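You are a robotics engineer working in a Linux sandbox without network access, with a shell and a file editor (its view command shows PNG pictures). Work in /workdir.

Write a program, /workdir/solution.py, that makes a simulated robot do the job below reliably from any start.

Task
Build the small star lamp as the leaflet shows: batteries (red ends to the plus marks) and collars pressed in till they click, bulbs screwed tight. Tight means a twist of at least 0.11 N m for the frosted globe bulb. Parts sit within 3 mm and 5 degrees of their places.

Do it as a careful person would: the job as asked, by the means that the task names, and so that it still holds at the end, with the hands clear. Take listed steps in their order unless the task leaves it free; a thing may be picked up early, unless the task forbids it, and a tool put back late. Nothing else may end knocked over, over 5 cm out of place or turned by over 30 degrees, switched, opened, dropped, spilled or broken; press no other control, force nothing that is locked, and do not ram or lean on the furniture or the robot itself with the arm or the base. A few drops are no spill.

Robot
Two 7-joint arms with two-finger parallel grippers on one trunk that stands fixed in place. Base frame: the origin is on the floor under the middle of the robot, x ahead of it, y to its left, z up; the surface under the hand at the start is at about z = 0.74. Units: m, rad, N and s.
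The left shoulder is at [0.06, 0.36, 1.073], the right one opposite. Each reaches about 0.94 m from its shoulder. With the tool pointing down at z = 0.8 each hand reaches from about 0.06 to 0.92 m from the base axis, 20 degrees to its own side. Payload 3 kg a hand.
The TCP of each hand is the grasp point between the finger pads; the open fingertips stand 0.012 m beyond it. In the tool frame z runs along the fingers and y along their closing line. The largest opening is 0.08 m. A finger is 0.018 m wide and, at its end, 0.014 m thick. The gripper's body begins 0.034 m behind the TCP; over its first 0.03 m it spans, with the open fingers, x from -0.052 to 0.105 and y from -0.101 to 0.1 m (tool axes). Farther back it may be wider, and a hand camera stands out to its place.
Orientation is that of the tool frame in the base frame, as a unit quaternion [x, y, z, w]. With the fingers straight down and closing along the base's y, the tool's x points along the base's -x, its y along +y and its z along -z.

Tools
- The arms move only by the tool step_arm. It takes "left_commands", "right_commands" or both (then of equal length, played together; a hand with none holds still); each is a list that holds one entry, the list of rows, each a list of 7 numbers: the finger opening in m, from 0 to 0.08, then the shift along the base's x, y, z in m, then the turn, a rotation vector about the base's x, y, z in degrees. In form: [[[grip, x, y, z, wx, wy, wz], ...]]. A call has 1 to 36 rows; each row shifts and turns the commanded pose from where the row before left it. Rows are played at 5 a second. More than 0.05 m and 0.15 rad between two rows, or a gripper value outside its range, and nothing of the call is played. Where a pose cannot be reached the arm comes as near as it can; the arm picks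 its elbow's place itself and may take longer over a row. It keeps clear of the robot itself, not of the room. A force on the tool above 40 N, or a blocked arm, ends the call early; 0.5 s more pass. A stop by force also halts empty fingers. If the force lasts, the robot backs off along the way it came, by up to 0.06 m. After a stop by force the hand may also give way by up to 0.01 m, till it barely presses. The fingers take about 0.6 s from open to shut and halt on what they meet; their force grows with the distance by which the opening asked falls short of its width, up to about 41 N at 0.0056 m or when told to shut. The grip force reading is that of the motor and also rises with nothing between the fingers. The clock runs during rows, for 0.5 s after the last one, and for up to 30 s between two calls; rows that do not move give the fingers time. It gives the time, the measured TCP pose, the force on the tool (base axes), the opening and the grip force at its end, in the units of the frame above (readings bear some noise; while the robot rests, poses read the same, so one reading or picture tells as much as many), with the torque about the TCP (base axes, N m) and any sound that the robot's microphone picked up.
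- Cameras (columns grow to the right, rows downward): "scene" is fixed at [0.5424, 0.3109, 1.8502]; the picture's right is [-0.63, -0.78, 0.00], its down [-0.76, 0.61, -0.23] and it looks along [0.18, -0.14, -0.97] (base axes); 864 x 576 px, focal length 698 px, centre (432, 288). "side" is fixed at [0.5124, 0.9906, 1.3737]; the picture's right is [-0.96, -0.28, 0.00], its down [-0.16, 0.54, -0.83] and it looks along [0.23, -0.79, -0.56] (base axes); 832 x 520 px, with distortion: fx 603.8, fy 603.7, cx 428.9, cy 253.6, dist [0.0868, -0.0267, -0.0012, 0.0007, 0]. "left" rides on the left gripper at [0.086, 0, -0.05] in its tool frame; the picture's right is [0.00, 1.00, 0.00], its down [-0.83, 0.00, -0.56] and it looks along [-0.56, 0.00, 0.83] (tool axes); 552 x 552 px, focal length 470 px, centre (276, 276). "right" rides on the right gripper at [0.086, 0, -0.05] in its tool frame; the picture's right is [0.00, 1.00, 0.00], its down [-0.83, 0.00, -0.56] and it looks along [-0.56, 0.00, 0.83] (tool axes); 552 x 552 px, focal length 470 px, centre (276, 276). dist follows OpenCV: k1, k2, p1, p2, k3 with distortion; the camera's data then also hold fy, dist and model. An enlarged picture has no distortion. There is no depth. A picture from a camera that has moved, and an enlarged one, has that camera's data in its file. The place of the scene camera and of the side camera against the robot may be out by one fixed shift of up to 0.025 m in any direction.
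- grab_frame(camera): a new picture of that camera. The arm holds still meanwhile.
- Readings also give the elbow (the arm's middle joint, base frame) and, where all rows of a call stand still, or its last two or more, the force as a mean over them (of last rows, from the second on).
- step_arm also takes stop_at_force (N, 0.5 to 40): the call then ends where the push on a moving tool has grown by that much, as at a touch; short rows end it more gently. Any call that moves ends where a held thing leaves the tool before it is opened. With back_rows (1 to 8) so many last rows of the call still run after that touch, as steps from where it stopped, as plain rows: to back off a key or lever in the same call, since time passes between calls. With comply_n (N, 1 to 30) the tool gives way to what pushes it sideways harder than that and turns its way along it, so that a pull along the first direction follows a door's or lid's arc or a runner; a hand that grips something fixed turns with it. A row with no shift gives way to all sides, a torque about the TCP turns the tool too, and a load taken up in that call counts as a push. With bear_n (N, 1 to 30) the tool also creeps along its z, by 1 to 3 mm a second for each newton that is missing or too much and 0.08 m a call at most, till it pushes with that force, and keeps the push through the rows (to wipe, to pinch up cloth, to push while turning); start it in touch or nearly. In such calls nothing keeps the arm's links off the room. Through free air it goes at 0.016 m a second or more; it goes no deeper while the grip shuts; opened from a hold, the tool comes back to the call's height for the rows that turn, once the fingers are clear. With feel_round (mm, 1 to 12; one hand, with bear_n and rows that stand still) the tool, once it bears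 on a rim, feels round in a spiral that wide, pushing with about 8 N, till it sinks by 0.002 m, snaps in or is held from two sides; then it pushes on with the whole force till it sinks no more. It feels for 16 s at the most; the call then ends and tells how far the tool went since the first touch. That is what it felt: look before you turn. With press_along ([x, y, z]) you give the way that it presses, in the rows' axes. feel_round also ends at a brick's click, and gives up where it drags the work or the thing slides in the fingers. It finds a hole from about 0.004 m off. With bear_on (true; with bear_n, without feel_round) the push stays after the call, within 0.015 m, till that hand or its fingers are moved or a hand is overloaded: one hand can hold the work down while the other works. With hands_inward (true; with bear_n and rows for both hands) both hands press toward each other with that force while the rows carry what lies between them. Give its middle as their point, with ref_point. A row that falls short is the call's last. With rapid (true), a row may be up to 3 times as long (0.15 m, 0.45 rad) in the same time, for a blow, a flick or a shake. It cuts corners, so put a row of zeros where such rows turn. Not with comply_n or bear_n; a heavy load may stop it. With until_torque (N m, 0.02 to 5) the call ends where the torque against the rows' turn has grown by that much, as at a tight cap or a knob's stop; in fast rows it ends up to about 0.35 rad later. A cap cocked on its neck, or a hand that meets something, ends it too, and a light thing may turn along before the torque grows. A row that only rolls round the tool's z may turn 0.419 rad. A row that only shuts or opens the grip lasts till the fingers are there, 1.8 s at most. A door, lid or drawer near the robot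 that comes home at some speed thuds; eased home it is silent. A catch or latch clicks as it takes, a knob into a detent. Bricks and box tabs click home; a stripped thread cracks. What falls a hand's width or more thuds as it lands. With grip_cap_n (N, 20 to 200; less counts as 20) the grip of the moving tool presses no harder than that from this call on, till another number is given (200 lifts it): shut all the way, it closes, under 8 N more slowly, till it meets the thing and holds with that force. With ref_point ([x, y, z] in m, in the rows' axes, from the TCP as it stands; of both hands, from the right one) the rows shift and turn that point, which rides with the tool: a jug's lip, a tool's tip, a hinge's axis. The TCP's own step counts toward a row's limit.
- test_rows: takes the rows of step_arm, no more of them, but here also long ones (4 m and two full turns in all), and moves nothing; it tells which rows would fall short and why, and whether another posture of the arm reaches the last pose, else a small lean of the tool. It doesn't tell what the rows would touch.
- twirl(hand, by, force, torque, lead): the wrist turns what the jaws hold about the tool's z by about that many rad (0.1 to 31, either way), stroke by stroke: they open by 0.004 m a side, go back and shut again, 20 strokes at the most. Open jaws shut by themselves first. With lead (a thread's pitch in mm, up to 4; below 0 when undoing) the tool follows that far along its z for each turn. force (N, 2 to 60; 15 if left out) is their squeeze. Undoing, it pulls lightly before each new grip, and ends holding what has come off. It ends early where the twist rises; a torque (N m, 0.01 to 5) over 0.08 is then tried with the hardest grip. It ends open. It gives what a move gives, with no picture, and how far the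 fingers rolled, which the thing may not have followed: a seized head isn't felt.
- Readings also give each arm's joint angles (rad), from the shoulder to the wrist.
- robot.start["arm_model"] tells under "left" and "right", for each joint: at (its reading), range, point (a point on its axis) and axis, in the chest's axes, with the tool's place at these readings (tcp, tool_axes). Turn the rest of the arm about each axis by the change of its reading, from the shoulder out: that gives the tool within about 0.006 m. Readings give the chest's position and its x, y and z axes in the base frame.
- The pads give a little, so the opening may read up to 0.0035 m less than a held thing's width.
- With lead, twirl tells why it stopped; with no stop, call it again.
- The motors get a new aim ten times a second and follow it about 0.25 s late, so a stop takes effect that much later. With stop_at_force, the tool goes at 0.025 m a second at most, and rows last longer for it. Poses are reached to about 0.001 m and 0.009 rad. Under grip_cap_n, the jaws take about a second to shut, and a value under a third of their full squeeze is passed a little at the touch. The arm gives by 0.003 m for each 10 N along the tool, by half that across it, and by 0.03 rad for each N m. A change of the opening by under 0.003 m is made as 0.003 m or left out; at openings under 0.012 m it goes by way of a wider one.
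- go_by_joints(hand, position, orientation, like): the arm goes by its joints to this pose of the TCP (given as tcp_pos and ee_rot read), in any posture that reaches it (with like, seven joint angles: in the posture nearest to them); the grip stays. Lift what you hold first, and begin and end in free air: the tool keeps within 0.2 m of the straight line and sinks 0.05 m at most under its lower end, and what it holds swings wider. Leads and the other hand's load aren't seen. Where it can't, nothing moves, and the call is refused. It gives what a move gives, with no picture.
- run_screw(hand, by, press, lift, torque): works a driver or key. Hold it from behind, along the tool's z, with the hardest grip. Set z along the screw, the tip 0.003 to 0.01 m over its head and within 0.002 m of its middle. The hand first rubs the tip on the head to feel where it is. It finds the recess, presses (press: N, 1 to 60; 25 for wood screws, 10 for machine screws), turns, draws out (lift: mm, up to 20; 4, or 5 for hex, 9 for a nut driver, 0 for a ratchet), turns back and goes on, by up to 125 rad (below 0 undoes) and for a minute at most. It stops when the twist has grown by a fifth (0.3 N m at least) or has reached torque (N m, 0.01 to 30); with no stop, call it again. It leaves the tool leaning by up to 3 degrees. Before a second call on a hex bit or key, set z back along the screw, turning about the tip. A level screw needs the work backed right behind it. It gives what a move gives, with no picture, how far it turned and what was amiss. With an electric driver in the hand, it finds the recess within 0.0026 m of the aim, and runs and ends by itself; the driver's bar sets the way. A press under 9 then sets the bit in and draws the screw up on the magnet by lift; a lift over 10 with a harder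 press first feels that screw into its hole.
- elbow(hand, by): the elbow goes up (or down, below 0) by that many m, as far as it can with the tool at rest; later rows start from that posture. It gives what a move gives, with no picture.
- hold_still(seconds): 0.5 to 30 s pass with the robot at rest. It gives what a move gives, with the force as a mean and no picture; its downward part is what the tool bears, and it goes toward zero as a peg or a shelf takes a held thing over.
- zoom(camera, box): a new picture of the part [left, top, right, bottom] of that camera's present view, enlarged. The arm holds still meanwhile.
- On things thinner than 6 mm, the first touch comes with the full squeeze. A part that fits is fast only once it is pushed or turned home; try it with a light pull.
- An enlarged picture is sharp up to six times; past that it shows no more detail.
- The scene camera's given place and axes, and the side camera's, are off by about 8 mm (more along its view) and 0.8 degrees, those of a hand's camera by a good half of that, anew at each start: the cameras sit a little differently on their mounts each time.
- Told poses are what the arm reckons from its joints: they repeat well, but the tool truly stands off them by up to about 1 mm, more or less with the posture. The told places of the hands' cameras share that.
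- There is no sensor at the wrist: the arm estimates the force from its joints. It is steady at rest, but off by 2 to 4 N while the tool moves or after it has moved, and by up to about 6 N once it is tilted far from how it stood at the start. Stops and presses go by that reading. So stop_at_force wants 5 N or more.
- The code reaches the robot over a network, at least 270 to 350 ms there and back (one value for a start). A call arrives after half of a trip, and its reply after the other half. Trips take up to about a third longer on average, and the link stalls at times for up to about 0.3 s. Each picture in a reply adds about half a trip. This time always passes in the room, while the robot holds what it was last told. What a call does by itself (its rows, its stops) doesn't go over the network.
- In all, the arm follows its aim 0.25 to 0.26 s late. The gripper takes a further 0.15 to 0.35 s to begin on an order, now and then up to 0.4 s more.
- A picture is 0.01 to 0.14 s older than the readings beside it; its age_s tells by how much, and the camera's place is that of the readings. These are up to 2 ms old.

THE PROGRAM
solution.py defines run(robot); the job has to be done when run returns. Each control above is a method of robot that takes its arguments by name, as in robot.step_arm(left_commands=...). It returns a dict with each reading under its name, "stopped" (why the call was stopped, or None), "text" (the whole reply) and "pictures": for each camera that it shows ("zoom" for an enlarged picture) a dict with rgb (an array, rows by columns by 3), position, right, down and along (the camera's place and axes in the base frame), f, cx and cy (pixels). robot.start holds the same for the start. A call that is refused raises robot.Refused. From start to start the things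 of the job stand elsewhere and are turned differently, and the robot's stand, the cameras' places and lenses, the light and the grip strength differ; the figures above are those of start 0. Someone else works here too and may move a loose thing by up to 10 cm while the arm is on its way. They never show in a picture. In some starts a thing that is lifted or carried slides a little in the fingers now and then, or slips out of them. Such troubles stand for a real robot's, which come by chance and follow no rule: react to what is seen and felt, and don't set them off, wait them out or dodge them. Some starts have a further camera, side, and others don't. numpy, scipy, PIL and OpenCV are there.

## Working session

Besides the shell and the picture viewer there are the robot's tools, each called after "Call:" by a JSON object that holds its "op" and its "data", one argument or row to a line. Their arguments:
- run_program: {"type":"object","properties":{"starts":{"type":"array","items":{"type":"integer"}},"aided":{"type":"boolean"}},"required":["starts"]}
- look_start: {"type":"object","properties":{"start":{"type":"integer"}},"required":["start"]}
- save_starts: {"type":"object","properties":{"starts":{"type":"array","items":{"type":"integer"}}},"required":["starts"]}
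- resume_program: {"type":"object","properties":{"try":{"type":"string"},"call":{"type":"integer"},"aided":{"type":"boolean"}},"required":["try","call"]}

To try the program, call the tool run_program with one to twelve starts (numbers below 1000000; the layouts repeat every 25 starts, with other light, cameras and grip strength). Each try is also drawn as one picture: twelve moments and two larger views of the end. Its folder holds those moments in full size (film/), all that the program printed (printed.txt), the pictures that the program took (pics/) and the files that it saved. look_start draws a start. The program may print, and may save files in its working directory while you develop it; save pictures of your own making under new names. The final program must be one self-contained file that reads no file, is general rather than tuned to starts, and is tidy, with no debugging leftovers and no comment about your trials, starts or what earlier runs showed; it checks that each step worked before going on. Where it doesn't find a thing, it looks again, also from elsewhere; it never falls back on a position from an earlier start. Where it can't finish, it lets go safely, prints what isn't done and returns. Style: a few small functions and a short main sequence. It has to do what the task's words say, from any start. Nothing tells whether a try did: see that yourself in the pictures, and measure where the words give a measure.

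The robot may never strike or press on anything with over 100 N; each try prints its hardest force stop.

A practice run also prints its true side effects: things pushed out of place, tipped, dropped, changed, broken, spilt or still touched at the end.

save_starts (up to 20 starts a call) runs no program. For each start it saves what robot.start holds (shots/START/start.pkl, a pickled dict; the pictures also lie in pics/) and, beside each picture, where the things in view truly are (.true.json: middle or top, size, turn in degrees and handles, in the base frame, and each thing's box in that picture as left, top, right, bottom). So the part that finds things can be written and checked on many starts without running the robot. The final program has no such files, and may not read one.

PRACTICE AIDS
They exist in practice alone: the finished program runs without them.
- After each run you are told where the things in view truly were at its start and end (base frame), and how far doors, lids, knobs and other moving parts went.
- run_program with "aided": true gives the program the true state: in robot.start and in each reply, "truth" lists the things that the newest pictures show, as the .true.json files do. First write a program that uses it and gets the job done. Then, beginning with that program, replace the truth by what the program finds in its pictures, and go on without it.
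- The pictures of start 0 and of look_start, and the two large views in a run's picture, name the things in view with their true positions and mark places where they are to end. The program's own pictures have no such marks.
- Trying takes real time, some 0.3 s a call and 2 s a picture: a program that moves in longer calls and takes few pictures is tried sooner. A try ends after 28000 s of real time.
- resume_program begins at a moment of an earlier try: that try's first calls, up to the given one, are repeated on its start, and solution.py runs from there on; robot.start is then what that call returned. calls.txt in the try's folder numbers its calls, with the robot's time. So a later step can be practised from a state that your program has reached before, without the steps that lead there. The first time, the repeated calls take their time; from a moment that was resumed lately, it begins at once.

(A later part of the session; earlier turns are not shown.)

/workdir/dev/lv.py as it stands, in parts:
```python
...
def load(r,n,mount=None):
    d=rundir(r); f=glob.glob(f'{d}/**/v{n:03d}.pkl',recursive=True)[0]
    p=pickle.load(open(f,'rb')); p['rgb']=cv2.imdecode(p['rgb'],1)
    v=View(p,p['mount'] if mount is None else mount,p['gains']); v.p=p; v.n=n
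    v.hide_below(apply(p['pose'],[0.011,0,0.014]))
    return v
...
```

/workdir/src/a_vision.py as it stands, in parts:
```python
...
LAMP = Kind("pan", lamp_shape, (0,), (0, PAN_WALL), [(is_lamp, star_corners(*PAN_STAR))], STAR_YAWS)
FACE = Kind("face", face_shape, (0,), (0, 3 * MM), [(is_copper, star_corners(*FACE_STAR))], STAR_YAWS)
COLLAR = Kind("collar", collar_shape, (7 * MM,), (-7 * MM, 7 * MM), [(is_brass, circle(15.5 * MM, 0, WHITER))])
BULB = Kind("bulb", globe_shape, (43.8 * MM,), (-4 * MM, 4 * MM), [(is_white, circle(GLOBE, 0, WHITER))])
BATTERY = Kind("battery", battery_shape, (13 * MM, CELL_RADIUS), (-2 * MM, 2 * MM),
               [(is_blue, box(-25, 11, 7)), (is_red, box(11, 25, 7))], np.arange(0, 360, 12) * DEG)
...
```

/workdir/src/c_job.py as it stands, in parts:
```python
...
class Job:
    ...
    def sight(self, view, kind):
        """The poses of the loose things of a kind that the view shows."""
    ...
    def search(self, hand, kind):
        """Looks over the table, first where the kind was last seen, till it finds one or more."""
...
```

```bash
cd /workdir; sed -n 1,370p src/c_job.py
```

```text
# ---------------------------------------------------------------- keeping track of the work

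LOOKOUTS = [np.array([x, y, TABLE]) for x in (0.66, 0.82) for y in (-0.25, 0.0, 0.25, 0.5)]


class Job:
    def __init__(self, robot):
        self.left, self.right = Hand(robot, "left"), Hand(robot, "right")
        self.lamp, self.faced = None, False
        self.spare, self.last_seen, self.bulbs, self.fitted = {}, {}, {}, []
        for hand in (self.right, self.left):
            view = View(robot.start["pictures"][hand.side], hand.mount, hand.gains)
            for kind in (LAMP, FACE, COLLAR, BULB, BATTERY):
                self.sight(view, kind)

    def take_turn(self, hand):
        """Clears the other hand out of this one's way."""
        (self.right if hand is self.left else self.left).park()
        return hand

    def sight(self, view, kind):
        """The poses of the loose things of a kind that the view shows."""
        found = []
        for _, guess in spot([view], [(kind, kind.rests[0])], 0.25 if kind in (LAMP, FACE) else 0.4)[:7]:
            pose, merit = measure(self.past_bulbs(view, guess) if kind is LAMP else view, kind, guess)
            likely = merit > (0.52 if kind is COLLAR else 0.62) and abs(pose[2, 3] - guess[2, 3]) < 0.02
            if likely and all(apart(pose[:3, 3], other[:3, 3]) > 0.02 for other in found):
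                found.append(pose)
        if self.lamp is not None and kind is not LAMP:
            found = [pose for pose in found if apart(pose[:3, 3], self.lamp[:3, 3]) > 0.085]
        if found:
            self.last_seen[kind.name] = np.mean([pose[:3, 3] for pose in found], 0)
        return found

    def search(self, hand, kind):
        """Looks over the table, first where the kind was last seen, till it finds one or more."""
        first = self.last_seen.get(kind.name, np.array([0.74, hand.shoulder[1], TABLE]))
        for point in [first] + sorted(LOOKOUTS, key=lambda point: apart(point, first)):
            if apart(point, hand.shoulder) < 0.95:
                found = self.sight(hand.look_at(point, 0.36), kind)
                if found:
                    return found
        raise Setback(f"no {kind.name} is to be seen")

    def numbered(self, lamp):
        """The lamp's pose with its five like points numbered as before."""
        change = 0 if self.lamp is None else yaw_of(lamp) - yaw_of(self.lamp)
        return frame([*lamp[:2, 3], TABLE], (yaw_of(lamp) + wrapped(change, 72 * DEG) - change) * UP)

    def past_bulbs(self, view, lamp):
        """The view less what the bulbs of a lamp at that pose cover."""
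        centres = [SOCKETS[index] + height * UP for index in self.bulbs for height in (0.06, 0.076)]
        return view.without(apply(self.numbered(lamp), np.reshape(centres, (-1, 3))), GLOBE + 3 * MM)

    def update_lamp(self, pose):
        self.lamp = self.numbered(pose)
        self.last_seen[LAMP.name] = self.lamp[:3, 3]

    def track_lamp(self, view, doubt=5 * MM):
        """Measures the lamp anew; tells whether it is about where it was."""
        pose, merit = refine(self.past_bulbs(view, self.lamp), lamp_shape, self.lamp, (10, 10, 0.3, 0, 0, 5), doubt)
        found = merit > 0.5 and abs(pose[2, 3] - TABLE) < 5 * MM
        if found:
            self.update_lamp(pose)
        return found

    def find_lamp(self, hand):
        self.update_lamp(self.search(hand, LAMP)[0])

    def check_lamp(self, hand):
        """Measures the lamp from close by, searching for it if it has been moved; returns the view."""
        view = hand.look_at(self.lamp[:3, 3] + 0.03 * UP, 0.22, 0)
        if not self.track_lamp(view):
            self.find_lamp(hand)
        return view

    def watch(self, hand):
        """Sets the hand aside where its camera overlooks the lamp."""
        return self.track_lamp(hand.look_at(self.lamp[:3, 3] + 0.03 * UP, 0.42, 0, 26))

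    def socket(self, index, height=0.0):
        return apply(self.lamp, SOCKETS[index] + height * UP)

    def is_taken(self, point):
        """Tells whether a part has been fitted at that place."""
        return any(apart(point, apply(self.lamp, place)) < 8 * MM for place in self.fitted)

    def by_distance(self, hand):
        """The sockets' numbers, the one nearest to that arm first."""
        return sorted(range(5), key=lambda index: apart(self.socket(index), hand.shoulder))


def calibrate(job, hand):
    """Finds how the hand's camera sits on its mount, from views of the lamp from three sides."""
    job.take_turn(hand)
    views, sightings = [], []
    for heading, distance in ((60, 0.33), (-40, 0.26), (-140, 0.2)) if hand is job.left else ((180, 0.26), (90, 0.2), (0, 0.33)):
        known = job.last_seen.get(LAMP.name)
        view = hand.look_at(known + 0.03 * UP, distance, heading * DEG) if known is not None else None
        found = job.sight(view, LAMP) if view else []
        if not found:
            job.find_lamp(hand)
            raise Setback("the pan was not where it had been seen")
        job.update_lamp(found[0])
        views.append(view)
        sightings.append(np.linalg.inv(view.camera) @ refine(view, lamp_shape, job.lamp, (20, 20, 20, 3, 3, 5))[0])

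    def unpack(x):
        return frame(x[:3], x[3:6]), job.lamp @ frame((*x[6:8], 0), x[8] * UP)

    def errors(x):
        mount, lamp = unpack(x)
        return np.concatenate([weighed(np.linalg.inv(lamp) @ view.told @ mount @ seen, 0.3 * MM, 0.12 * DEG)
                               for view, seen in zip(views, sightings)] + [weighed(mount, 4 * MM, 0.4 * DEG)])

    fit = least_squares(errors, np.zeros(9), x_scale=0.01)
    if abs(fit.fun).max() > 5:
        raise Setback("the views of the pan disagree")
    hand.mount, lamp = unpack(fit.x)
    job.update_lamp(lamp)
    return views


def find_plus_side(job, hand, views):
    """Numbers the lamp's points so that its plus marks lie where PLUS_MARKS has them."""
    turns = [job.lamp @ frame(turn=angle * UP) for angle in FIFTHS]
    votes = [sum(view.sample(view.red > 0.4, view.project(apply(lamp, PLUS_MARKS), view.told @ hand.mount)).sum()
                 for view in views) for lamp in turns]
    if max(votes) < 1.5:
        raise Setback("the plus marks are not to be seen")
    job.lamp = turns[np.argmax(votes)]


# ---------------------------------------------------------------- taking a part and setting it on the lamp

# The grip's height over the part's origin; the jaws when coming, holding and letting go; and the part's height
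# over its seat when lined up, when lowered, and at the most when it has found its way in.
Hold = namedtuple("Hold", "above opening width release hover lowered caught")
HOLDS = {BATTERY: Hold(*np.array([9.5, 30, 13, 16.5, 16, 5, 8.5]) * MM),
         FACE: Hold(*np.array([19.5, 45, 23.3, 40, 22, -3, 3.5]) * MM),
         COLLAR: Hold(*np.array([10.5, 43, 29.3, 40, 19, 0.5, 4.5]) * MM),
         BULB: Hold(*np.array([0, 46, 32.8, 46, 12, -3, 3.5]) * MM)}
Load = namedtuple("Load", "kind held source")


def next_spare(job, hand, kind, order):
    if not job.spare.get(kind):
        job.spare[kind] = job.search(hand, kind)
    job.spare[kind].sort(key=lambda pose: order(pose[:3, 3]))
    return job.spare[kind].pop(0)


def look_closely(job, hand, kind, part, grip_on):
    """Goes to just short of the grip on the part, till two looks agree on where it lies."""
    hand.grip = HOLDS[kind].opening
    for _ in range(4):
        hand.travel(backed(grip_on(part), 0.07))
        view, expected = hand.look(), part[:3, 3]
        part = min(job.sight(view, kind), key=lambda pose: apart(pose[:3, 3], expected), default=None)
        if part is not None and apart(part[:3, 3], expected) < 4 * MM:
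            return view, part
        job.spare[kind] = []
        if part is None:
            break
    raise Setback(f"the {kind.name} is no longer where it was")


def close_on(hand, name, width, grip, slack=-1.0):
    """Shuts the fingers at the grip, or up to slack above it if they touch down there."""
    hand.reach(backed(grip, 0.02))
    if hand.feel(grip, force=18) and hand.pose[2, 3] > grip[2, 3] + slack:
        raise Setback(f"the fingers met something beside the {name}")
    hand.jaws(0.0)
    if abs(hand.opening - width) > 2.5 * MM:
        raise Setback(f"the fingers missed the {name}")


def grasp(hand, kind, part, grip):
    """Closes the fingers on the part, which centres it between them."""
    close_on(hand, kind.name, HOLDS[kind].width, grip)
    hand.look()
    hand.load = Load(kind, np.linalg.inv(hand.pose) @ part, hand.pose)
    hand.load.held[1, 3] = 0


def let_go(hand):
    hand.jaws(HOLDS[hand.load.kind].release)
    hand.load = None


def check_hold(hand, view):
    """Follows the held part if the view shows that it has slid in the fingers."""
    kind, held, _ = hand.load
    expected = shifted(hand.pose @ held, MM * UP)
    pose, merit = refine(view.whole(), kind.shape, expected, (0, 2, 5, 0, 0, 2 * (kind is FACE)), 5 * MM)
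    if merit > (0.55 if kind is BULB else 0.42) and abs(pose - expected)[2, 3] > 2.2 * MM:
        hand.load = hand.load._replace(held=np.linalg.inv(hand.pose) @ shifted(pose, -MM * UP))


def over_seat(job, hand, seat, height):
    """The hand's pose that holds its load that far above the seat."""
    return shifted(job.lamp @ seat @ np.linalg.inv(hand.load.held), height * UP)


def line_up(job, hand, seat):
    """Brings the held part to just above its seat on the lamp, measuring both on the way."""
    kind = hand.load.kind
    for _ in range(3):
        hand.travel(backed(over_seat(job, hand, seat, HOLDS[kind].hover), 0.04), TABLE + (0.145 if kind is BULB else 0.095))
        view = hand.look()
        check_hold(hand, view)
        view = job.right.look() if kind is FACE else view
        view.hide(kind, hand.pose @ hand.load.held)
        if job.track_lamp(view):
            hand.reach(over_seat(job, hand, seat, HOLDS[kind].hover))
            return check_hold(hand, hand.look())
        job.find_lamp(job.take_turn(job.right) if kind is FACE else hand)
        if kind is FACE:
            job.watch(job.right)
    raise Setback("the lamp can't be made out")


def set_down(job, hand, seat):
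    """Lowers the held part into its seat, feeling for it if the part lands on an edge."""
    line_up(job, hand, seat)
    hover, lowered, caught = [over_seat(job, hand, seat, height) for height in HOLDS[hand.load.kind][-3:]]
    hand.feel(hover, lowered)
    if hand.pose[2, 3] > caught[2, 3]:
        hand.feel_round()
    if hand.pose[2, 3] > caught[2, 3]:
        raise Setback(f"the {hand.load.kind.name} won't go into its place")


def seen_seated(job, hand, kind, seat):
    """Tells whether a picture shows the part in its seat."""
    pose, merit = refine(job.check_lamp(hand), kind.shape, job.lamp @ seat, (3, 3, 10, 5, 5, 2))
    return merit > 0.5 and abs(weighed(np.linalg.inv(job.lamp @ seat) @ pose, 3.5 * MM, 3 * DEG)).max() < 1


def press_home(hand, clicks, forces):
    """Presses down with rising force till a click more than that count is heard."""
    for force in forces:
        if hand.clicks == clicks:
            hand.press(force)
    return hand.clicks > clicks


def fingertips_on(hand, point):
    """The hand's pose, turned as it is, with the lower edge of its fingertips on the point."""
    edge = np.array([7.5 * MM * np.clip(-hand.aim[2, 0] / 0.1, -1, 1), 0, 12 * MM])
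    return shifted(hand.aim, point - apply(hand.aim, edge))


def clear_hand(hand):
    """Puts what the hand still holds back where it came from, and lifts the hand off the work."""
    load, hand.load = hand.load, None
    if load and hand.opening > 8 * MM:
        hand.move(*hand.route(shifted(load.source, 0.03 * UP), TABLE + 0.145))
        if hand.feel(load.source) and load.kind is BULB and hand.pose[2, 3] > load.source[2, 3] + 3 * MM:
            hand.feel_round()
    if hand.grip == 0:
        hand.jaws(hand.opening + 8 * MM)
    if hand.pose[2, 3] < TABLE + 0.115:
        hand.rise(0.05)


def pitch_for(hand, stops, pitches):
    """The first pitch with which the hand reaches all of these (position, heading) stops."""
    for pitch in np.array(pitches) * DEG:
        if all(hand.can_reach(hand.aimed(position, heading, pitch)) for position, heading in stops):
            return pitch
    return pitches[-1] * DEG


def grip_along(hand, kind, part, goal):
    """A grip with the camera behind the part's x axis, pitched so that the hand also reaches the goal."""
    stops = [(pose[:3, 3] + HOLDS[kind].above * UP, yaw_of(pose) - hand.bearing(pose[:3, 3])) for pose in (part, goal)]
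    return hand.aimed(*stops[0], pitch_for(hand, stops, range(0, -11 if kind is BATTERY else -31, -2)))


def slide_lamp(job, goal):
    """Slides the lamp over the table, by the face's knob or, till the face is on, by the nearest socket."""
    hand = job.take_turn(job.left)
    hand.grip = HOLDS[FACE].opening
    job.check_lamp(hand)
    if job.faced:
        handle, width = job.lamp[:3, 3] + (FACE_SEAT + HOLDS[FACE].above) * UP, HOLDS[FACE].width
    else:
        handle, width = job.socket(job.by_distance(hand)[0], SOCKET_TOP + 5 * MM), 20.6 * MM
    grip = hand.aimed(handle, 0, pitch_for(hand, [(handle, 0)], range(0, -31, -2)))
    hand.travel(backed(grip, 0.04))
    close_on(hand, "lamp", width, grip)
    held = np.linalg.inv(hand.aim) @ job.lamp
    hand.move(job.numbered(goal) @ np.linalg.inv(held), pace=0.015)
    job.lamp = hand.pose @ held
    job.update_lamp(job.lamp)
    hand.jaws(HOLDS[FACE].release)
    hand.rise(0.05)
    job.check_lamp(hand)


# ---------------------------------------------------------------- parts that have fallen

# The ways in which a fallen part may lie, each with its grips: the heading from the part's x axis in degrees,
# the part's width there, and how far along the pads it may be taken, in mm.
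ALL_ROUND = range(0, 360, 15)
CELL_LYING = Kind("battery", None, np.arange(7, 37, 4) * MM, BATTERY.heights, BATTERY.patches, BATTERY.yaws)
KNOB = Kind("face", None, np.arange(15, 72, 4) * MM, (8 * MM, 10 * MM), [(is_brass, circle(12 * MM, 0, WHITER))])
RING_FLAT = Kind("collar", None, np.array([7, 15, 27, 37, 41, 45, 50]) * MM, (5 * MM, 7 * MM), COLLAR.patches)
RING_ON_EDGE = Kind("collar", None, (15.5 * MM, 45.5 * MM), (-6 * MM, 6 * MM), [(is_brass, box(-7, 7, 15))], BATTERY.yaws[:15])
GRIPS = {CELL_LYING: [(0, 13, 16), (180, 13, 16), (90, 49, 4), (270, 49, 4)],
         KNOB: [(turn, 23.3, 0) for turn in ALL_ROUND],
         RING_FLAT: [(turn, 29.5, 4) for turn in ALL_ROUND],
         RING_ON_EDGE: [(0, 29.5, 7), (180, 29.5, 7)]}
# For each kind of part: the hand that fetches it, where that hand likes to lay it, and the room it needs there.
LAYING = {BATTERY: ("left", (0.61, 0.31, TABLE), 0.05), FACE: ("left", (0.73, 0.48, TABLE), 0.14),
          COLLAR: ("right", (0.62, -0.2, TABLE), 0.05)}
HOLDERS = np.array([slot + np.array([x, y, 3]) * MM for slot in SLOTS
                    for x, y in ((8, 14), (-8, 14), (8, -14), (-8, -14), (0, 27), (0, -27))])
FINGER_PLAY = 4.5 * MM


def obstacles(job):
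    """Points along the top of all that stands up on the lamp."""
    tops = [star(size, WHITER, 40) + np.r_[PAN_WALL * UP, np.zeros(11)] for size in (PAN_STAR, FACE_STAR)]
    tops += [moved(circle((15.5 if job.is_taken(job.socket(index)) else 12) * MM, SOCKET_TOP, WHITER), frame(place))
             for index, place in enumerate(SOCKETS)]
    middle = circle(12 * MM, 53 * MM, WHITER)[:, :3] if job.faced else HOLDERS
    return apply(job.lamp, np.vstack([np.vstack(tops)[:, :3], middle]))


def is_stray(job, hand, kind, way, pose):
    """Tells whether the part is loose and lies so that it can't be taken in the usual way."""
    gap = np.hypot(*(obstacles(job) - pose[:3, 3])[:, :2].T).min()
    turned = kind is BATTERY and not hand.can_turn_to(yaw_of(pose) - hand.bearing(pose[:3, 3]))
    awkward = gap < LAYING[kind][2] - 5 * MM or turned or pose[2, 3] > TABLE + (12 if kind is COLLAR else 22) * MM
    return awkward and not job.is_taken(pose[:3, 3])


def find_stray(job, hand, kind, point):
    """Looks at the point from four sides for a stray part, and then more closely at that."""
    ways = [(way, height) for way in GRIPS if way.name == kind.name for height in way.rests]
    for distance, radius in ((0.32, 0.2), (0.22, 0.03)):
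        views = [hand.look_at(point, distance, hand.sign * heading * DEG) for heading in (90, 0, -90, -180)]
        strays = [(way, pose) for way, pose in spot(views, ways, 0.38)
                  if apart(pose[:3, 3], point) < radius and is_stray(job, hand, kind, way, pose)]
        if not strays:
            return None
        point = strays[0][1][:3, 3]
    return strays[0]


def clearance(points, grip, width):
    """How far the points stay from the gripper's body and from fingers that shut to that width."""
    x, y, z = apply(np.linalg.inv(grip), points).T
    outside = width / 2 + FINGER_PLAY + 14 * MM + 0.43 * np.maximum(-z - 6 * MM, 0)
    fingers = np.max([abs(x) - 9 * MM, width / 2 - abs(y), abs(y) - outside, z - 12 * MM], 0)
    body = np.max([abs(x - 26 * MM) - 79 * MM, abs(y) - 0.101, z + 34 * MM], 0)
    return np.minimum(fingers, body)


def best_grip(job, hand, way, part):
    """The grip on a stray part that keeps the hand clearest of the lamp; also its heading on the part and its width."""
    points = np.vstack([obstacles(job), apply(part, circle(0.025, -9 * MM, WHITER)[:, :3])])
    options = []
    for turn, width, play in GRIPS[way]:
        heading = yaw_of(part) + turn * DEG - hand.bearing(part[:3, 3])
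        for offset in np.mgrid[-play:play:5j, -2:2:3j, 6:9:2j].reshape(3, -1).T * MM if hand.can_turn_to(heading) else ():
```

```bash
cd /workdir; sed -n 371,730p src/c_job.py; cat dev/lv.py
```

```text
            grip = hand.reaching(apply(part @ frame(turn=turn * DEG * UP), offset), heading)
            snags = np.log(1 + np.exp(-clearance(points, grip, width * MM) / (1.5 * MM)).sum())
            awkward = np.linalg.norm(offset[:2] / [max(play, 1) * MM, 2 * MM]) / 3 + 100 * offset[2] + 4 * abs(grip[2, 1])
            options.append((snags + awkward + 0.5 * (width > 40), grip, turn * DEG, width * MM))
    return min(options, key=lambda option: option[0])[1:]


def bare_spot(hand, near, room):
    """A place near that point with so much bare table round it."""
    view = hand.look_at(np.array(near), 0.4)
    bare = cv2.medianBlur(np.uint8(view.plan(is_bare(view), TABLE) > 0), 5)
    merit = np.minimum(cv2.distanceTransform(bare, cv2.DIST_L2, 5) * CELL, room) - 0.1 * np.linalg.norm(GRID + TABLE * UP - near, axis=2)
    return GRID[np.unravel_index(merit.argmax(), merit.shape)] + TABLE * UP


def carry_off(hand, kind, grip, width, place, heading=180 * DEG, pitch=0.0):
    """Takes the part with that grip, and lays it on the table with the hand at that heading and pitch."""
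    hand.grip = width + 2 * FINGER_PLAY
    hand.travel(backed(grip, 0.05))
    close_on(hand, kind.name, width, grip, 6 * MM)
    hand.load = Load(kind, None, hand.pose)
    hand.travel(hand.aimed(place + 55 * MM * UP, heading, pitch))
    hand.feel(shifted(hand.aim, -45 * MM * UP), force=8)
    hand.load, left_at = None, hand.pose
    hand.jaws(width + 2 * FINGER_PLAY)
    hand.rise(0.05)
    return left_at


def gather(job, kind, everywhere):
    """Lays a stray part on bare table, looking for it at the lamp and, if asked, all over the table."""
    hand = job.take_turn(getattr(job, LAYING[kind][0]))
    if kind is not FACE:
        job.check_lamp(hand)
    points = [(2 * job.lamp[:3, 3] + job.last_seen.get(kind.name, job.lamp[:3, 3])) / 3]
    for point in points + [point for point in LOOKOUTS if everywhere and apart(point, hand.shoulder) < 0.85]:
        stray = find_stray(job, hand, kind, point)
        if stray:
            grip, turn, width = best_grip(job, hand, *stray)
            place = job.last_seen[kind.name] = bare_spot(hand, *LAYING[kind][1:])
            heading = {BATTERY: turn + 180 * DEG, FACE: 0, COLLAR: 180 * DEG}[kind]
            carry_off(hand, kind, grip, width, place, heading, 45 * DEG * (stray[0] is RING_ON_EDGE))
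            return


def turn_over(job, hand, index):
    """Takes the collar off that socket, stands it on its edge on the table, and tips it on to its other rim."""
    job.check_lamp(hand)
    grip, _, width = best_grip(job, hand, RING_FLAT, frame(job.socket(index, 38 * MM)))
    place = job.last_seen[COLLAR.name] = bare_spot(hand, *LAYING[COLLAR][1:])
    carry_off(hand, COLLAR, grip, width, place)
    grip = backed(hand.aimed(place + 7 * MM * UP, 0, -26 * DEG), 11 * MM)
    left_at = carry_off(hand, COLLAR, grip, width, place, pitch=50 * DEG)
    grip = hand.aimed(np.r_[apply(left_at, 7 * MM * UP)[:2], TABLE + 21 * MM], 180 * DEG)
    carry_off(hand, COLLAR, grip, width, place, pitch=45 * DEG)


# ---------------------------------------------------------------- the leaflet's steps

BEFORE_LEFT_ARM, BETWEEN_ARMS = (0.755, 0.14, TABLE), (0.66, 0.145, TABLE)


def find_pan(job):
    find_plus_side(job, job.left, calibrate(job, job.left))


def fit_battery(job, index):
    hand = job.take_turn(job.left)
    seat = frame(SLOTS[index], -90 * DEG * UP)
    if not all(hand.can_reach(hand.aimed(slot + HOLDS[BATTERY].above * UP, 0)) for slot in apply(job.lamp, SLOTS)):
        slide_lamp(job, frame(BEFORE_LEFT_ARM, yaw_of(job.lamp) * UP))
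    part = next_spare(job, hand, BATTERY, lambda point: -point[0])
    part = look_closely(job, hand, BATTERY, part, lambda part: grip_along(hand, BATTERY, part, job.lamp @ seat))[1]
    grasp(hand, BATTERY, part, grip_along(hand, BATTERY, part, job.lamp @ seat))
    clicks = hand.clicks
    set_down(job, hand, seat)
    if press_home(hand, clicks, (22,)):
        hand.press(12, 4 * MM)
    let_go(hand)
    if hand.clicks == clicks:
        hand.reach(fingertips_on(hand, (job.lamp @ seat)[:3, 3] + 18 * MM * UP))
        hand.jaws(0.0)
    clicked = press_home(hand, clicks, (30, 40))
    hand.rise(0.05)
    if not clicked:
        raise Setback("the battery did not click")
    job.fitted.append(SLOTS[index])


def stand_by(job):
    job.watch(job.take_turn(job.right))


def lay_face(job):
    hand = job.left
    stand_by(job)

    def squared(pose):
        """Of the five like poses, the one that suits the wrist."""
        off = yaw_of(pose) - hand.bearing(pose[:3, 3]) + 20 * DEG
        return pose @ frame(turn=(wrapped(off, 72 * DEG) - off) * UP)

    seat = shifted(np.linalg.inv(job.lamp) @ squared(job.lamp), FACE_SEAT * UP)
    part = squared(next_spare(job, hand, FACE, lambda point: 0))
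    hand.grip = HOLDS[FACE].opening
    found = job.sight(hand.look_at(part[:3, 3], 0.25, yaw_of(part) - hand.bearing(part[:3, 3])), FACE)
    if not found:
        raise Setback("the face is no longer where it was")
    part = squared(frame([*found[0][:2, 3], TABLE], yaw_of(found[0]) * UP))
    grip = grip_along(hand, FACE, part, job.lamp @ seat)
    hand.travel(backed(grip, 0.05))
    grasp(hand, FACE, part, grip)
    set_down(job, hand, seat)
    let_go(hand)
    hand.rise(0.05)
    if not seen_seated(job, hand, FACE, seat):
        raise Setback("the face does not lie flat in the pan")
    job.faced = True
    job.fitted.append(np.zeros(3))


def draw_near(job):
    """Brings the lamp to where both hands reach all of its sockets."""
    if apart(job.lamp[:3, 3], BETWEEN_ARMS) > 0.015:
        slide_lamp(job, frame(BETWEEN_ARMS, 5 * DEG * UP))


def roomy_heading(hand, view, centre, opening):
    """The heading at which the open fingers stand on bare table on both sides of the centre."""
    crowded = ~is_bare(view) & view.clear
    pads = np.array([[x, side * (opening / 2 + y), 0] for x in np.linspace(-14, 14, 5) * MM
                     for y in np.linspace(2, 19, 5) * MM for side in (-1, 1)])

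    def crowding(heading):
        spots = apply(frame([*centre[:2], TABLE], (hand.bearing(centre) + heading) * UP), pads)
        pixels = [view.project(spots + height * UP) for height in (0, 12 * MM)]
        return np.minimum(*[view.sample(crowded, at) for at in pixels]).mean() + 0.02 * abs(heading - hand.heading)

    return min(np.arange(90, 201, 10) * DEG, key=crowding)


def take_round(job, hand, kind, goal, pitches):
    """Picks up the collar or bulb that is farthest left; returns the goal, turned to suit the hand."""
    hold = HOLDS[kind]
    part = next_spare(job, hand, kind, lambda point: -point[1] if kind is COLLAR else apart(point, hand.shoulder))
    place = apply(job.lamp, goal)

    def grip_on(part, heading=hand.heading):
        stops = [(part[:3, 3] + hold.above * UP, heading), (place + hold.above * UP, hand.heading)]
        return hand.aimed(*stops[0], pitch_for(hand, stops, pitches))

    view, part = look_closely(job, hand, kind, part, grip_on)
    heading = roomy_heading(hand, view, part[:3, 3], hold.opening) if kind is COLLAR else hand.heading
    grasp(hand, kind, frame(part[:3, 3], (hand.bearing(part[:3, 3]) + heading) * UP), grip_on(part, heading))
    return frame(goal, (hand.bearing(place) + hand.heading - yaw_of(job.lamp)) * UP)


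def fit_collar(job, index):
    if not job.right.can_reach(job.right.aimed(job.socket(index, SOCKET_TOP), job.right.heading, 24 * DEG)):
        draw_near(job)
    hand = job.take_turn(job.right)
    seat = take_round(job, hand, COLLAR, SOCKETS[index] + 37 * MM * UP, range(16, 33)) @ frame((0.5 * MM, 0, 0))
    clicks = hand.clicks
    set_down(job, hand, seat)
    top = np.r_[(hand.aim @ hand.load.held)[:2, 3], TABLE + 52 * MM]
    let_go(hand)
    if hand.clicks == clicks:
        hand.reach(fingertips_on(hand, top))
        hand.jaws(0.024)
    clicked = press_home(hand, clicks, (30, 40))
    hand.rise(0.04)
    if not clicked:
        turn_over(job, hand, index)
        raise Setback("the collar did not click, and has been turned over")
    job.fitted.append(SOCKETS[index])


LOOSE_BULB, TIGHT_BULB, THREAD = 77 * MM, 68.54 * MM, 2.82 * MM
WOUND_UP, STROKE = 105 * DEG, 295 * DEG


def bulb_height(job, view, index):
    """How high the middle of the bulb in that socket stands over the table; None where there is none."""
    for height in (LOOSE_BULB, TIGHT_BULB):
        pose, merit = refine(view, globe_shape, frame(job.socket(index, height)), (3, 3, 5, 0, 0, 0), 5 * MM)
        if merit > 0.55 and apart(pose[:3, 3], job.socket(index)) < 4 * MM:
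            return pose[2, 3] - TABLE
    return None


def look_again(job, hand, index):
    view = hand.look_at(job.socket(index, LOOSE_BULB), 0.2)
    job.track_lamp(view)
    return bulb_height(job, view, index)


def settle_bulb(job, hand, seat):
    """Rights a bulb that has tipped in the fingers, as told by how far its socket pushes the hand aside."""
    for _ in range(3):
        off = (np.linalg.inv(job.lamp @ seat) @ hand.pose @ hand.load.held)[:3, 3]
        if np.hypot(*off[:2]) < 1.1 * MM and off[2] < 0.6 * MM:
            return
        hand.load = hand.load._replace(held=hand.load.held @ frame(turn=np.cross(UP, off) / (30 * MM)))
        hand.feel(over_seat(job, hand, seat, off[2] + MM), over_seat(job, hand, seat, -5 * MM), force=15)


def stand_bulb(job, index):
    hand = job.take_turn(job.right)
    seat = take_round(job, hand, BULB, SOCKETS[index] + LOOSE_BULB * UP, range(10, 46))
    set_down(job, hand, seat)
    settle_bulb(job, hand, seat)
    let_go(hand)
    hand.reach(backed(hand.aim, 0.065))
    if bulb_height(job, hand.look(), index) is None and look_again(job, hand, index) is None:
        raise Setback("the bulb does not stand in its socket")
    job.bulbs[index] = "loose"


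def twist(hand, angle, step, **options):
    """Turns the hand clockwise about its axis, following the thread; tells whether it was stopped."""
    count = int(np.ceil(angle / step))
    return hand.play([np.array([0, 0, -THREAD / (2 * np.pi), 0, 0, -1]) * angle / count] * count, **options)


def make_room(hand, angle):
    """Takes a fresh grip on the bulb unless the wrist can still turn by that angle."""
    turned = hand.bearing(hand.aim[:3, 3]) + WOUND_UP - hand.parts_of(hand.aim)[3]
    if turned + angle > STROKE + 5 * DEG:
        hand.jaws(HOLDS[BULB].opening)
        hand.play([np.r_[np.zeros(5), turned / 13]] * 13)
    if hand.grip:
        hand.jaws(0.0)


def watched_lamp(job):
    """The lamp's pose as the watching right hand sees it, and how well it is made out."""
    view = job.past_bulbs(job.right.look(), job.lamp)
    return refine(view, lamp_shape, job.lamp, (15, 15, 0.3, 0, 0, 8), 14 * MM)


def lamp_dragged(job, before):
    """Tells whether the lamp has turned clockwise since that sighting, and keeps track of it."""
    pose, merit = watched_lamp(job)
    change = pose @ np.linalg.inv(before[0])
    if merit < 0.6 * before[1]:
        return True
    if yaw_of(change) < -DEG:
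        job.update_lamp(change @ job.lamp)
    return yaw_of(change) < -DEG


def spin_down(job, hand, angle):
    """Spins the bulb down the free part of its thread, stroke by stroke."""
    before = watched_lamp(job)
    while angle > 10 * DEG:
        stroke = min(angle, STROKE)
        make_room(hand, stroke)
        heading = hand.parts_of(hand.aim)[3]
        if twist(hand, stroke, 23 * DEG, until_torque=0.3) and lamp_dragged(job, before):
            return
        angle -= max(heading - hand.parts_of(hand.aim)[3], 10 * DEG)


def snug_up(job, hand):
    """Twists on in small steps till the twist passes 0.5 N m or drags the lamp round, which takes over 0.3."""
    make_room(hand, 60 * DEG)
    before = watched_lamp(job)
    for _ in range(30):
        make_room(hand, 8 * DEG)
        twist(hand, 8 * DEG, 4 * DEG)
        if lamp_dragged(job, before) or hand.torque > 0.5:
            return


def look_at_bulb(job, hand, index):
    """Measures the lamp from over the socket, and how high the bulb stands in it."""
    for _ in range(3):
        hand.travel(hand.aimed(job.socket(index, LOOSE_BULB + 0.06), WOUND_UP))
        view = hand.look()
        if job.track_lamp(view):
            return bulb_height(job, view, index)
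        job.find_lamp(hand)
    raise Setback("the lamp can't be made out")


def tighten_bulb(job, index):
    hand = job.left
    hand.grip = HOLDS[BULB].opening
    height = look_at_bulb(job, hand, index)
    if height is None:
        raise Setback("the socket holds no bulb")
    yaw = yaw_of(job.lamp)
    hand.reach(hand.aimed(job.socket(index, min(height, LOOSE_BULB)), WOUND_UP))
    free = LOOSE_BULB - TIGHT_BULB if job.bulbs[index] == "loose" else height - TIGHT_BULB - 1.5 * MM
    job.bulbs[index] = "turned"
    spin_down(job, hand, free / THREAD * 2 * np.pi - 10 * DEG)
    snug_up(job, hand)
    strained = hand.torque > 0.5
    hand.jaws(HOLDS[BULB].opening)
    height = look_at_bulb(job, hand, index)
    if not (strained or wrapped(yaw - yaw_of(job.lamp)) > 0.7 * DEG) or height is None or height > TIGHT_BULB + 2 * MM:
        raise Setback("the bulb is not tight yet")


# ---------------------------------------------------------------- the job

def attempt(job, step, *arguments, part=None):
    """Does a step. After each setback it clears the hands, looks for a stray part and begins the step anew."""
    for setbacks in range(8):
        try:
            if part and setbacks:
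                gather(job, part, everywhere=setbacks > 2)
            return step(job, *arguments)
        except Setback as setback:
            print(f"{step.__name__}: {setback}")
            job.spare.clear()
            for hand in (job.left, job.right):
                clear_hand(hand)
    raise Setback(f"{step.__name__} kept failing")


def batteries(job):
    attempt(job, find_pan)
    for index in range(2):
        attempt(job, fit_battery, index, part=BATTERY)


def face(job):
    attempt(job, calibrate, job.right)
    attempt(job, lay_face, part=FACE)


def collars(job):
    for index in job.by_distance(job.right):
        attempt(job, fit_collar, index, part=COLLAR)


def bulbs(job):
    attempt(job, draw_near)
    for index in job.by_distance(job.right)[::-1]:
        attempt(job, stand_bulb, index)
    attempt(job, stand_by)
    for index in range(5):
        attempt(job, tighten_bulb, index)


def run(robot):
    job = Job(robot)
    stages = [batteries, face, collars, bulbs]
    try:
        while stages:
            stages[0](job)
            stages.pop(0)
    except Setback as setback:
        print(f"Not done: {', '.join(stage.__name__ for stage in stages)} ({setback}).")
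    job.left.park()
    job.right.park()
import sys, pickle, glob, os
sys.path.insert(0,'/workdir/src'); sys.path.insert(0,'/workdir/dev')
import numpy as np, cv2
_src=''.join(open(f'/workdir/src/{n}.py').read() for n in ('a_vision','b_hand','c_job'))
exec(compile(_src,'sol','exec'))
def rundir(r): 
    return r if '/' in str(r) else sorted(glob.glob(f'/workdir/runs/{int(r):03d}_*'))[0]
def load(r,n,mount=None):
    d=rundir(r); f=glob.glob(f'{d}/**/v{n:03d}.pkl',recursive=True)[0]
    p=pickle.load(open(f,'rb')); p['rgb']=cv2.imdecode(p['rgb'],1)
    v=View(p,p['mount'] if mount is None else mount,p['gains']); v.p=p; v.n=n
    v.hide_below(apply(p['pose'],[0.011,0,0.014]))
    return v
def F(T): return f"{(T[:3,3]*1000).round(1).tolist()} {np.degrees(turn_of(T)).round(2).tolist()}".replace(', ',' ')
def pic(v,items=(),box=None,size=552,label=None):
    im=v.p['rgb'][...,::-1].copy()
    x0,y0,x1,y1=box or (0,0,552,552); s=size/(x1-x0)
    im=cv2.resize(im[y0:y1,x0:x1],None,fx=s,fy=s,interpolation=cv2.INTER_CUBIC)
    for k,(shape,pose) in enumerate(items):
        rows=shape(apply(np.linalg.inv(pose),v.camera[:3,3]))
        for u in v.project(apply(pose,rows[:,:3])):
            cv2.circle(im,(int((u[0]+.5-x0)*s*8),int((u[1]+.5-y0)*s*8)),8,[(0,255,0),(255,0,255),(0,255,255)][k%3],-1,cv2.LINE_AA,3)
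    cv2.putText(im,label or f'v{v.n}',(4,16),0,0.55,(255,255,255),2)
    cv2.putText(im,label or f'v{v.n}',(4,16),0,0.55,(0,0,0),1)
    return im
def sheet(ims,name,cols=4):
    h=max(i.shape[0] for i in ims); w=max(i.shape[1] for i in ims)
    rows=(len(ims)+cols-1)//cols; S=np.zeros((rows*h,cols*w,3),np.uint8)
    for k,i in enumerate(ims): S[k//cols*h:k//cols*h+i.shape[0],k%cols*w:k%cols*w+i.shape[1]]=i
    cv2.imwrite(f'/workdir/view/{name}.png',S)
if __name__=='__main__':
    r=sys.argv[1]; size=int(sys.argv[2]); cols=int(sys.argv[3])
    sheet([pic(load(r,int(n)),size=size) for n in sys.argv[4:]],'v',cols)
```

```bash
cd /workdir; cat dev/stray.py | head -60; cat dev/stray3.py | head -60; head -60 runs/033_start100/log.txt | cut -c1-200; ls runs/033_start100 | head -20
```

```text
from lv import *
import re, time
def sets():
    for d in sorted(glob.glob('/workdir/runs/032_*')+glob.glob('/workdir/runs/034_*')):
        for l in open(d+'/log.txt'):
            if 'VIEWS' in l: yield d, eval(re.search(r'VIEWS (\[.*?\])',l).group(1))
if __name__=='__main__':
    ims=[]
    for s,n in ((0,48),(2,50),(4,49),(8,50),(10,51),(1,31)):
        for k in (0,1):
            v=load(f'/workdir/runs/034_start{s}',n+k)
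            im=v.p['rgb'][...,::-1].copy(); m=is_brass(v)
            im[m]=im[m]*0.4+np.array([255,0,0])*0.6; im[v.brassy>0.68]=im[v.brassy>0.68]*0.5+np.array([0,255,0])*0.5
            ims.append(cv2.resize(im,(400,400),interpolation=cv2.INTER_AREA))
    sheet(ims,'v',4)
from stray import *
from multiprocessing import Pool
def is_brass(view):
    rims = cv2.morphologyEx(np.uint8(view.brassy - np.maximum(view.red - 0.3, 0) > 0.68), cv2.MORPH_OPEN, np.ones((2, 2)))
    outlines = cv2.findContours(rims, cv2.RETR_EXTERNAL, cv2.CHAIN_APPROX_SIMPLE)[0]
    return cv2.drawContours(rims, [cv2.convexHull(outline) for outline in outlines], -1, 1, -1) > 0
LEVEL = Kind("collar", None, np.array([7,37,41,45,50])*MM, (5*MM,7*MM), [(is_brass, circle(15.5*MM,0,WHITER))])
EDGE = Kind("edge", None, np.array([15.5,45.5])*MM, (-6*MM,6*MM), [(is_brass, box(-7,7,15))], np.arange(0,180,12)*DEG)
KNOB = Kind("face", None, np.arange(16,72,4)*MM, (8*MM,10*MM), [(is_brass, circle(12*MM,0,WHITER))])
CELLK = Kind("battery", None, np.arange(7,40,3)*MM, (-2*MM,2*MM), BATTERY.patches, BATTERY.yaws)
def match(views, kind, height):
    plans = [np.mean([np.minimum(*[view.plan(mask(view), height + z) for z in kind.heights]) for view in views],0) for mask, _ in kind.patches]
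    return [np.min([cv2.filter2D(plan, -1, stencil(outline, yaw), borderType=cv2.BORDER_CONSTANT)
                                for plan, (_, outline) in zip(plans, kind.patches)], 0) for yaw in kind.yaws]
def spots(views, kinds, least=0.25):
    options=[(kind,h,yaw) for kind in kinds for h in kind.rests for yaw in kind.yaws]
    scores=np.array([s for kind in kinds for h in kind.rests for s in match(views,kind,TABLE+h)])
    best, poses = scores.max(0), []
    while best.max() > least and len(poses) < 12:
        cell = np.unravel_index(best.argmax(), best.shape)
        col=scores[:, cell[0], cell[1]]
        kind,h,yaw=options[col.argmax()]
        alt=max([s for s,o in zip(col,options) if o[0] is not kind],default=0)
        poses.append((kind,frame(GRID[cell] + (TABLE+h) * UP, yaw * UP),best.max(),alt))
        best[np.linalg.norm(GRID - GRID[cell], axis=2) < 0.02] = 0
    return poses
def one(a):
    d,ns=a; views=[load(d,n) for n in ns]; s=int(d.split('start')[-1]); out=[]
    kinds,name=([CELLK],'blue b') if '032' in d else ([KNOB],'star face') if s%2 else ([LEVEL,EDGE],'collar')
    T={}
    for v in views:
        for t in v.p['truth']:
            if name in t['name']: T[tuple(t['centre'])]=t
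    if not T: return d+" no truth"
    lamp=views[0].p['lamp'][:3,3]
    t0=time.time(); R=spots(views,kinds); out.append(f"{d[-11:]} {ns[0]} {time.time()-t0:.1f}s"); seen=set()
    for kind,p,sc,alt in R:
        k=min(T,key=lambda c:apart(c,p[:3,3])); t=T[k]; e=(p[:3,3]-k)*1000
        if kind is not KNOB and kind is not CELLK and apart(p[:3,3],lamp)<0.012: continue
        if np.hypot(*e[:2])<20: seen.add(k)
        if kind is not KNOB and t['tilt']%180<12 and abs(k[2]-(0.753 if kind is CELLK else .747))<.001 and apart(k,lamp)>0.19 and np.hypot(*e[:2])<5 and abs(e[2])<7: continue
        out.append(f"    {kind.name} {sc:.2f} alt {alt:.2f} err {e.round(1)} yaw {wrapped(yaw_of(p)-t['yaw']*DEG)/DEG:.0f} truth {k} tilt {t['tilt']} r {apart(k,lamp)*1000:.0f}")
    for k,t in T.items():
        if k not in seen and apart(k,lamp)<0.19: out.append(f"    MISSED {k} {t['tilt']} r {apart(k,lamp)*1000:.0f}")
    return '\n'.join(out)
if __name__=='__main__':
    cv2.setNumThreads(1)
    with Pool(2) as P: print('\n'.join(P.map(one,[a for a in sets() if sys.argv[1] in a[0]])))
[   0.0 c0]   v0 sight collar [[719.7, -43.5, 747.0], [772.3, -266.5, 747.0], [738.7, -96.6, 747.0], [723.6, -204.0, 747.0], [640.3, -130.1, 747.0]]
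[   0.0 c0]   v0 sight bulb [[822.9, -170.3, 783.8], [886.2, -135.5, 783.8], [821.8, -103.2, 783.8], [887.3, -202.8, 783.8], [885.2, -68.1, 783.8]]
[   0.0 c0]   v0 sight battery [[650.7, -39.6, 753.0], [609.8, -38.7, 753.0]]
[   0.0 c0]   v0 sight pan [[762.1, 150.3, 745.8]]
[   0.0 c0]   v0 sight face [[754.9, 484.9, 746.1]]
[   0.0 c0]   v0 sight collar [[713.3, -46.2, 747.0], [732.3, -100.9, 747.0]]
[   0.0 c0]   v0 sight bulb [[884.4, -72.7, 783.8], [818.4, -107.0, 783.8]]
[   0.0 c0]   v0 sight battery [[642.0, -40.5, 753.0], [599.9, -39.3, 753.0]]
[   0.0 c0] == find_pan [] wall 3
[   6.0 c3]   v1 sight pan [[760.2, 149.6, 745.1]]
[  10.2 c5]   v2 sight pan [[761.2, 149.6, 745.2]]
[  14.4 c7]   v3 sight pan [[762.4, 148.5, 745.5]]
[  14.4 c7]   calib res [[0.5, 0.1, -1.6, -0.4, -0.6, -0.1], [-0.5, 0.4, -0.2, -0.1, -0.0, 0.1], [0.0, -0.5, 1.8, -0.3, 0.2, 0.0], [0.1, -0.1, 1.1, 1.1, -0.6, -0.5]]
[  14.4 c7]   mount left [0.4 -0.4 4.5] [0.4 -0.2 -0.2] lamp [761.1 148.8 740.0] [0.0 0.0 66.1] 
[  14.4 c7] == fit_battery [0] wall 34
[  18.1 c9]   v4 sight battery [[597.6, -38.7, 753.0], [639.1, -39.8, 753.0]]
[  21.1 c11]   v5 sight battery [[638.9, -40.4, 753.0], [596.9, -39.4, 753.0]]
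[  21.1 c11]   v5 close [638.9 -40.4 753.0] [-0.0 -0.0 -91.6] q 0.72 
[  26.7 c15]   v6 grasp held [0.5 0.0 10.4] [0.1 -179.8 0.1] bias [0.2 0.2 1.1] op 0.0129 
[  30.1 c17]   v7 hold change [-0.0 -0.3 1.6] [-0.0 -0.0 0.0] op 0.0129 q 0.58  
[  30.1 c17]   v7 lamp [761.1 149.0 740.5] [0.0 0.0 -5.9] q 0.93
[  31.9 c19]   v8 hold change [-0.0 -0.1 1.6] [0.0 0.0 -0.0] op 0.0129 q 0.62  
[  34.1 c20]      l [12] [0.7754, 0.1469, 0.7716] f [2.9, -1.4, 3.8] tq 0.17 op 0.0129   
[  34.1 c20]   set down off [-0.1 0.4 6.5] [-0.0 0.2 -0.1]
[  36.2 c21]      l [22] [0.7749, 0.1469, 0.765] f [0.3, -0.2, 4.1] tq 0.19 op 0.0129 STOP snap 
[  37.4 c22]      l [12] [0.7748, 0.1469, 0.765] f [3.6, 0.0, 8.5] tq 0.18 op 0.0129   
[  40.9 c24] == fit_battery [1] wall 105
[  43.7 c26]   v9 sight battery [[597.7, -39.2, 753.0]]
[  43.7 c26]   v9 close [597.7 -39.2 753.0] [-0.0 -0.0 -91.7] q 0.59 
[  49.4 c30]   v10 grasp held [-0.3 0.0 10.0] [0.3 -180.0 -0.2] bias [0.4 0.1 1. ] op 0.0129 
[  53.0 c32]   v11 hold change [0.0 -0.2 1.4] [-0.0 0.0 0.0] op 0.0129 q 0.60  
[  53.0 c32]   v11 lamp [760.9 148.9 740.5] [0.0 0.0 -5.9] q 0.99
[  54.6 c34]   v12 hold change [0.0 -0.2 1.5] [0.0 -0.0 0.0] op 0.0129 q 0.64  
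[  56.9 c35]      l [12] [0.746, 0.1507, 0.771] f [1.7, -1.0, 5.2] tq 0.13 op 0.0129   
[  56.9 c35]   set down off [-0.2 -0.5 5.2] [0.4 0.5 -0.4]
[  59.0 c36]      l [22] [0.7454, 0.1507, 0.7646] f [1.9, 1.1, 3.8] tq 0.2 op 0.0129 STOP snap 
[  60.3 c37]      l [12] [0.7454, 0.1507, 0.7646] f [3.9, 1.1, 9.3] tq 0.29 op 0.0129   
[  63.8 c39] == calibrate [] wall 175
[  74.3 c42]   v13 sight pan [[754.8, 142.5, 731.3]]
[  78.5 c44]   v14 sight pan [[754.6, 158.5, 734.6]]
[  82.8 c46]   v15 sight pan [[770.5, 157.9, 735.4]]
[  82.8 c46]   calib res [[-0.1, -0.1, 0.9, 0.4, -0.6, -0.2], [-0.3, -0.2, 0.7, 0.1, 0.2, 0.0], [0.4, 0.3, -1.7, 0.2, -0.6, 0.2], [-0.3, -1.5, -2.7, 0.4, -0.2, -0.1]]
[  82.8 c46]   mount right [-1.2 -6.1 -11.0] [0.1 -0.1 -0.0] lamp [761.6 149.2 740.0] [0.0 0.0 -5.7] 
[  82.8 c46] == lay_face [] wall 215
[  85.3 c48]   v16 lamp [761.3 149.5 739.3] [0.0 0.0 -5.8] q 0.98
[  87.8 c50]   v17 sight face [[752.1, 479.7, 739.7]]
[  90.9 c52]   v18 sight face [[751.3, 480.2, 740.1]]
[  98.4 c57]   v19 grasp held [0.1 0.0 19.1] [-0.4 179.9 -0.3] bias [-0.1 -0.   1. ] op 0.0232 
[ 102.0 c59]   v20 hold change [0.0 -0.2 0.7] [-0.0 -0.0 -0.0] op 0.0232 q 0.37  
[ 102.0 c60]   v21 lamp [761.3 149.5 739.6] [0.0 0.0 -5.7] q 0.94
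[ 104.4 c62]   v22 hold change [0.0 -0.2 0.7] [0.0 -0.0 -0.0] op 0.0232 q 0.38  
[ 107.5 c63]      l [12] [0.7615, 0.149, 0.7851] f [-1.5, -0.5, 5.0] tq 0.27 op 0.0232   
[ 107.5 c63]   set down off [-0.0 -0.4 0.4] [0.1 0.3 0.1]
[ 112.5 c67]   v23 lamp [760.4 149.0 740.0] [0.0 0.0 -5.9] q 0.99
[ 112.5 c67]   seated True [0.6 -0.1 1.3] [-0.1 -0.0 0.2] q 0.86
[ 112.5 c67] == fit_collar [3] wall 296
[ 121.4 c70]   v24 sight collar [[708.0, -44.3, 747.0], [760.7, -271.8, 747.0], [726.6, -98.5, 747.0]]
[ 124.2 c72]   v25 sight collar [[708.2, -44.7, 747.0], [728.4, -98.8, 747.0]]
[ 124.2 c72]   v25 close [708.2 -44.7 747.0] [0.0 0.0 0.0] q 0.67 
[ 130.1 c76]   v26 grasp held [-3.1 0.0 9.8] [0.4 164.2 0.0] bias [ 1.5  0.7 -0.4] op 0.0294 
calls.txt
film
film.png
log.txt
pics
printed.txt
solution.py
state0007.pkl
state0024.pkl
state0039.pkl
state0046.pkl
state0067.pkl
state0086.pkl
state0102.pkl
state0131.pkl
state0149.pkl
state0165.pkl
state0181.pkl
state0196.pkl
state0210.pkl
```

```bash
cd /workdir/dev; cat > cmp.py <<'EOF'
from lv import *
import re
from multiprocessing import Pool
K={k.name:k for k in (LAMP,FACE,COLLAR,BULB,BATTERY)}
def one(d):
    out=[]; n=0
    for l in open(d+'/log.txt'):
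        m=re.search(r' v(\d+) sight (\w+) (\[.*\])',l)
        if not m or m.group(1)=='0' or m.group(2) not in ('collar','battery'): continue
        v=load(d,int(m.group(1))); old=np.array(eval(m.group(3))).reshape(-1,3)
        job=Job.__new__(Job); job.lamp=v.p['lamp']; job.bulbs={}; job.last_seen={}
        new=np.array([p[:3,3]*1000 for p in job.sight(v,K[m.group(2)])]).reshape(-1,3); n+=1
        lost=[o for o in old if not len(new) or np.linalg.norm(new-o,axis=1).min()>0.6]
        gained=[o for o in new if not len(old) or np.linalg.norm(old-o,axis=1).min()>0.6]
        if lost or gained: out.append(f"  v{v.n} {m.group(2)} lost {np.round(lost,1).tolist()} gained {np.round(gained,1).tolist()}")
    return f"{d[-12:]} {n}\n"+'\n'.join(out)
if __name__=='__main__':
    cv2.setNumThreads(1)
    with Pool(2) as P: print('\n'.join(P.map(one,sorted(glob.glob('/workdir/runs/033_*')+glob.glob('/workdir/runs/027_*')))))
EOF
time python3 cmp.py
```

```text
/027_start48 13
  v4 battery lost [[594.7, -41.1, 753.0]] gained [[594.9, -44.0, 747.1]]
  v26 collar lost [] gained [[742.1, -196.0, 747.0]]
/027_start49 18

/027_start50 13

/027_start51 10

/027_start52 41
  v17 battery lost [[710.2, 39.2, 753.0]] gained []
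  v23 battery lost [[711.0, 39.4, 753.0]] gained []
  v29 battery lost [[711.0, 39.1, 753.0]] gained []
  v35 battery lost [[710.9, 39.1, 753.0]] gained []
  v41 battery lost [[711.9, 33.1, 753.0]] gained []
  v47 battery lost [[710.9, 39.3, 753.0]] gained []
/027_start53 13
  v34 collar lost [] gained [[720.6, -209.6, 747.0]]
  v41 collar lost [] gained [[580.5, -178.2, 747.0]]
/027_start54 10

/027_start55 10
  v24 collar lost [] gained [[707.4, -130.2, 747.0]]
/027_start56 13
  v25 collar lost [] gained [[731.9, -143.1, 747.0]]
/027_start61 12

/027_start64 18

/027_start71 9
  v38 collar lost [] gained [[707.2, -232.7, 747.0]]
033_start100 10

033_start101 13
  v4 battery lost [[630.5, -56.4, 753.0]] gained [[630.4, -59.2, 747.1]]
  v25 collar lost [] gained [[717.9, -125.7, 747.0]]
033_start102 17
  v39 collar lost [[705.2, -234.1, 747.0]] gained []
033_start103 16

033_start104 14

033_start105 9

033_start106 14
  v25 collar lost [] gained [[732.1, -142.5, 747.0]]
033_start107 11
  v24 collar lost [] gained [[708.6, -243.7, 747.0]]
033_start108 11
  v31 collar lost [] gained [[755.9, -224.4, 747.0]]
033_start109 10

033_start110 15

033_start111 11

real	0m39.953s
user	1m12.502s
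sys	0m1.754s
```

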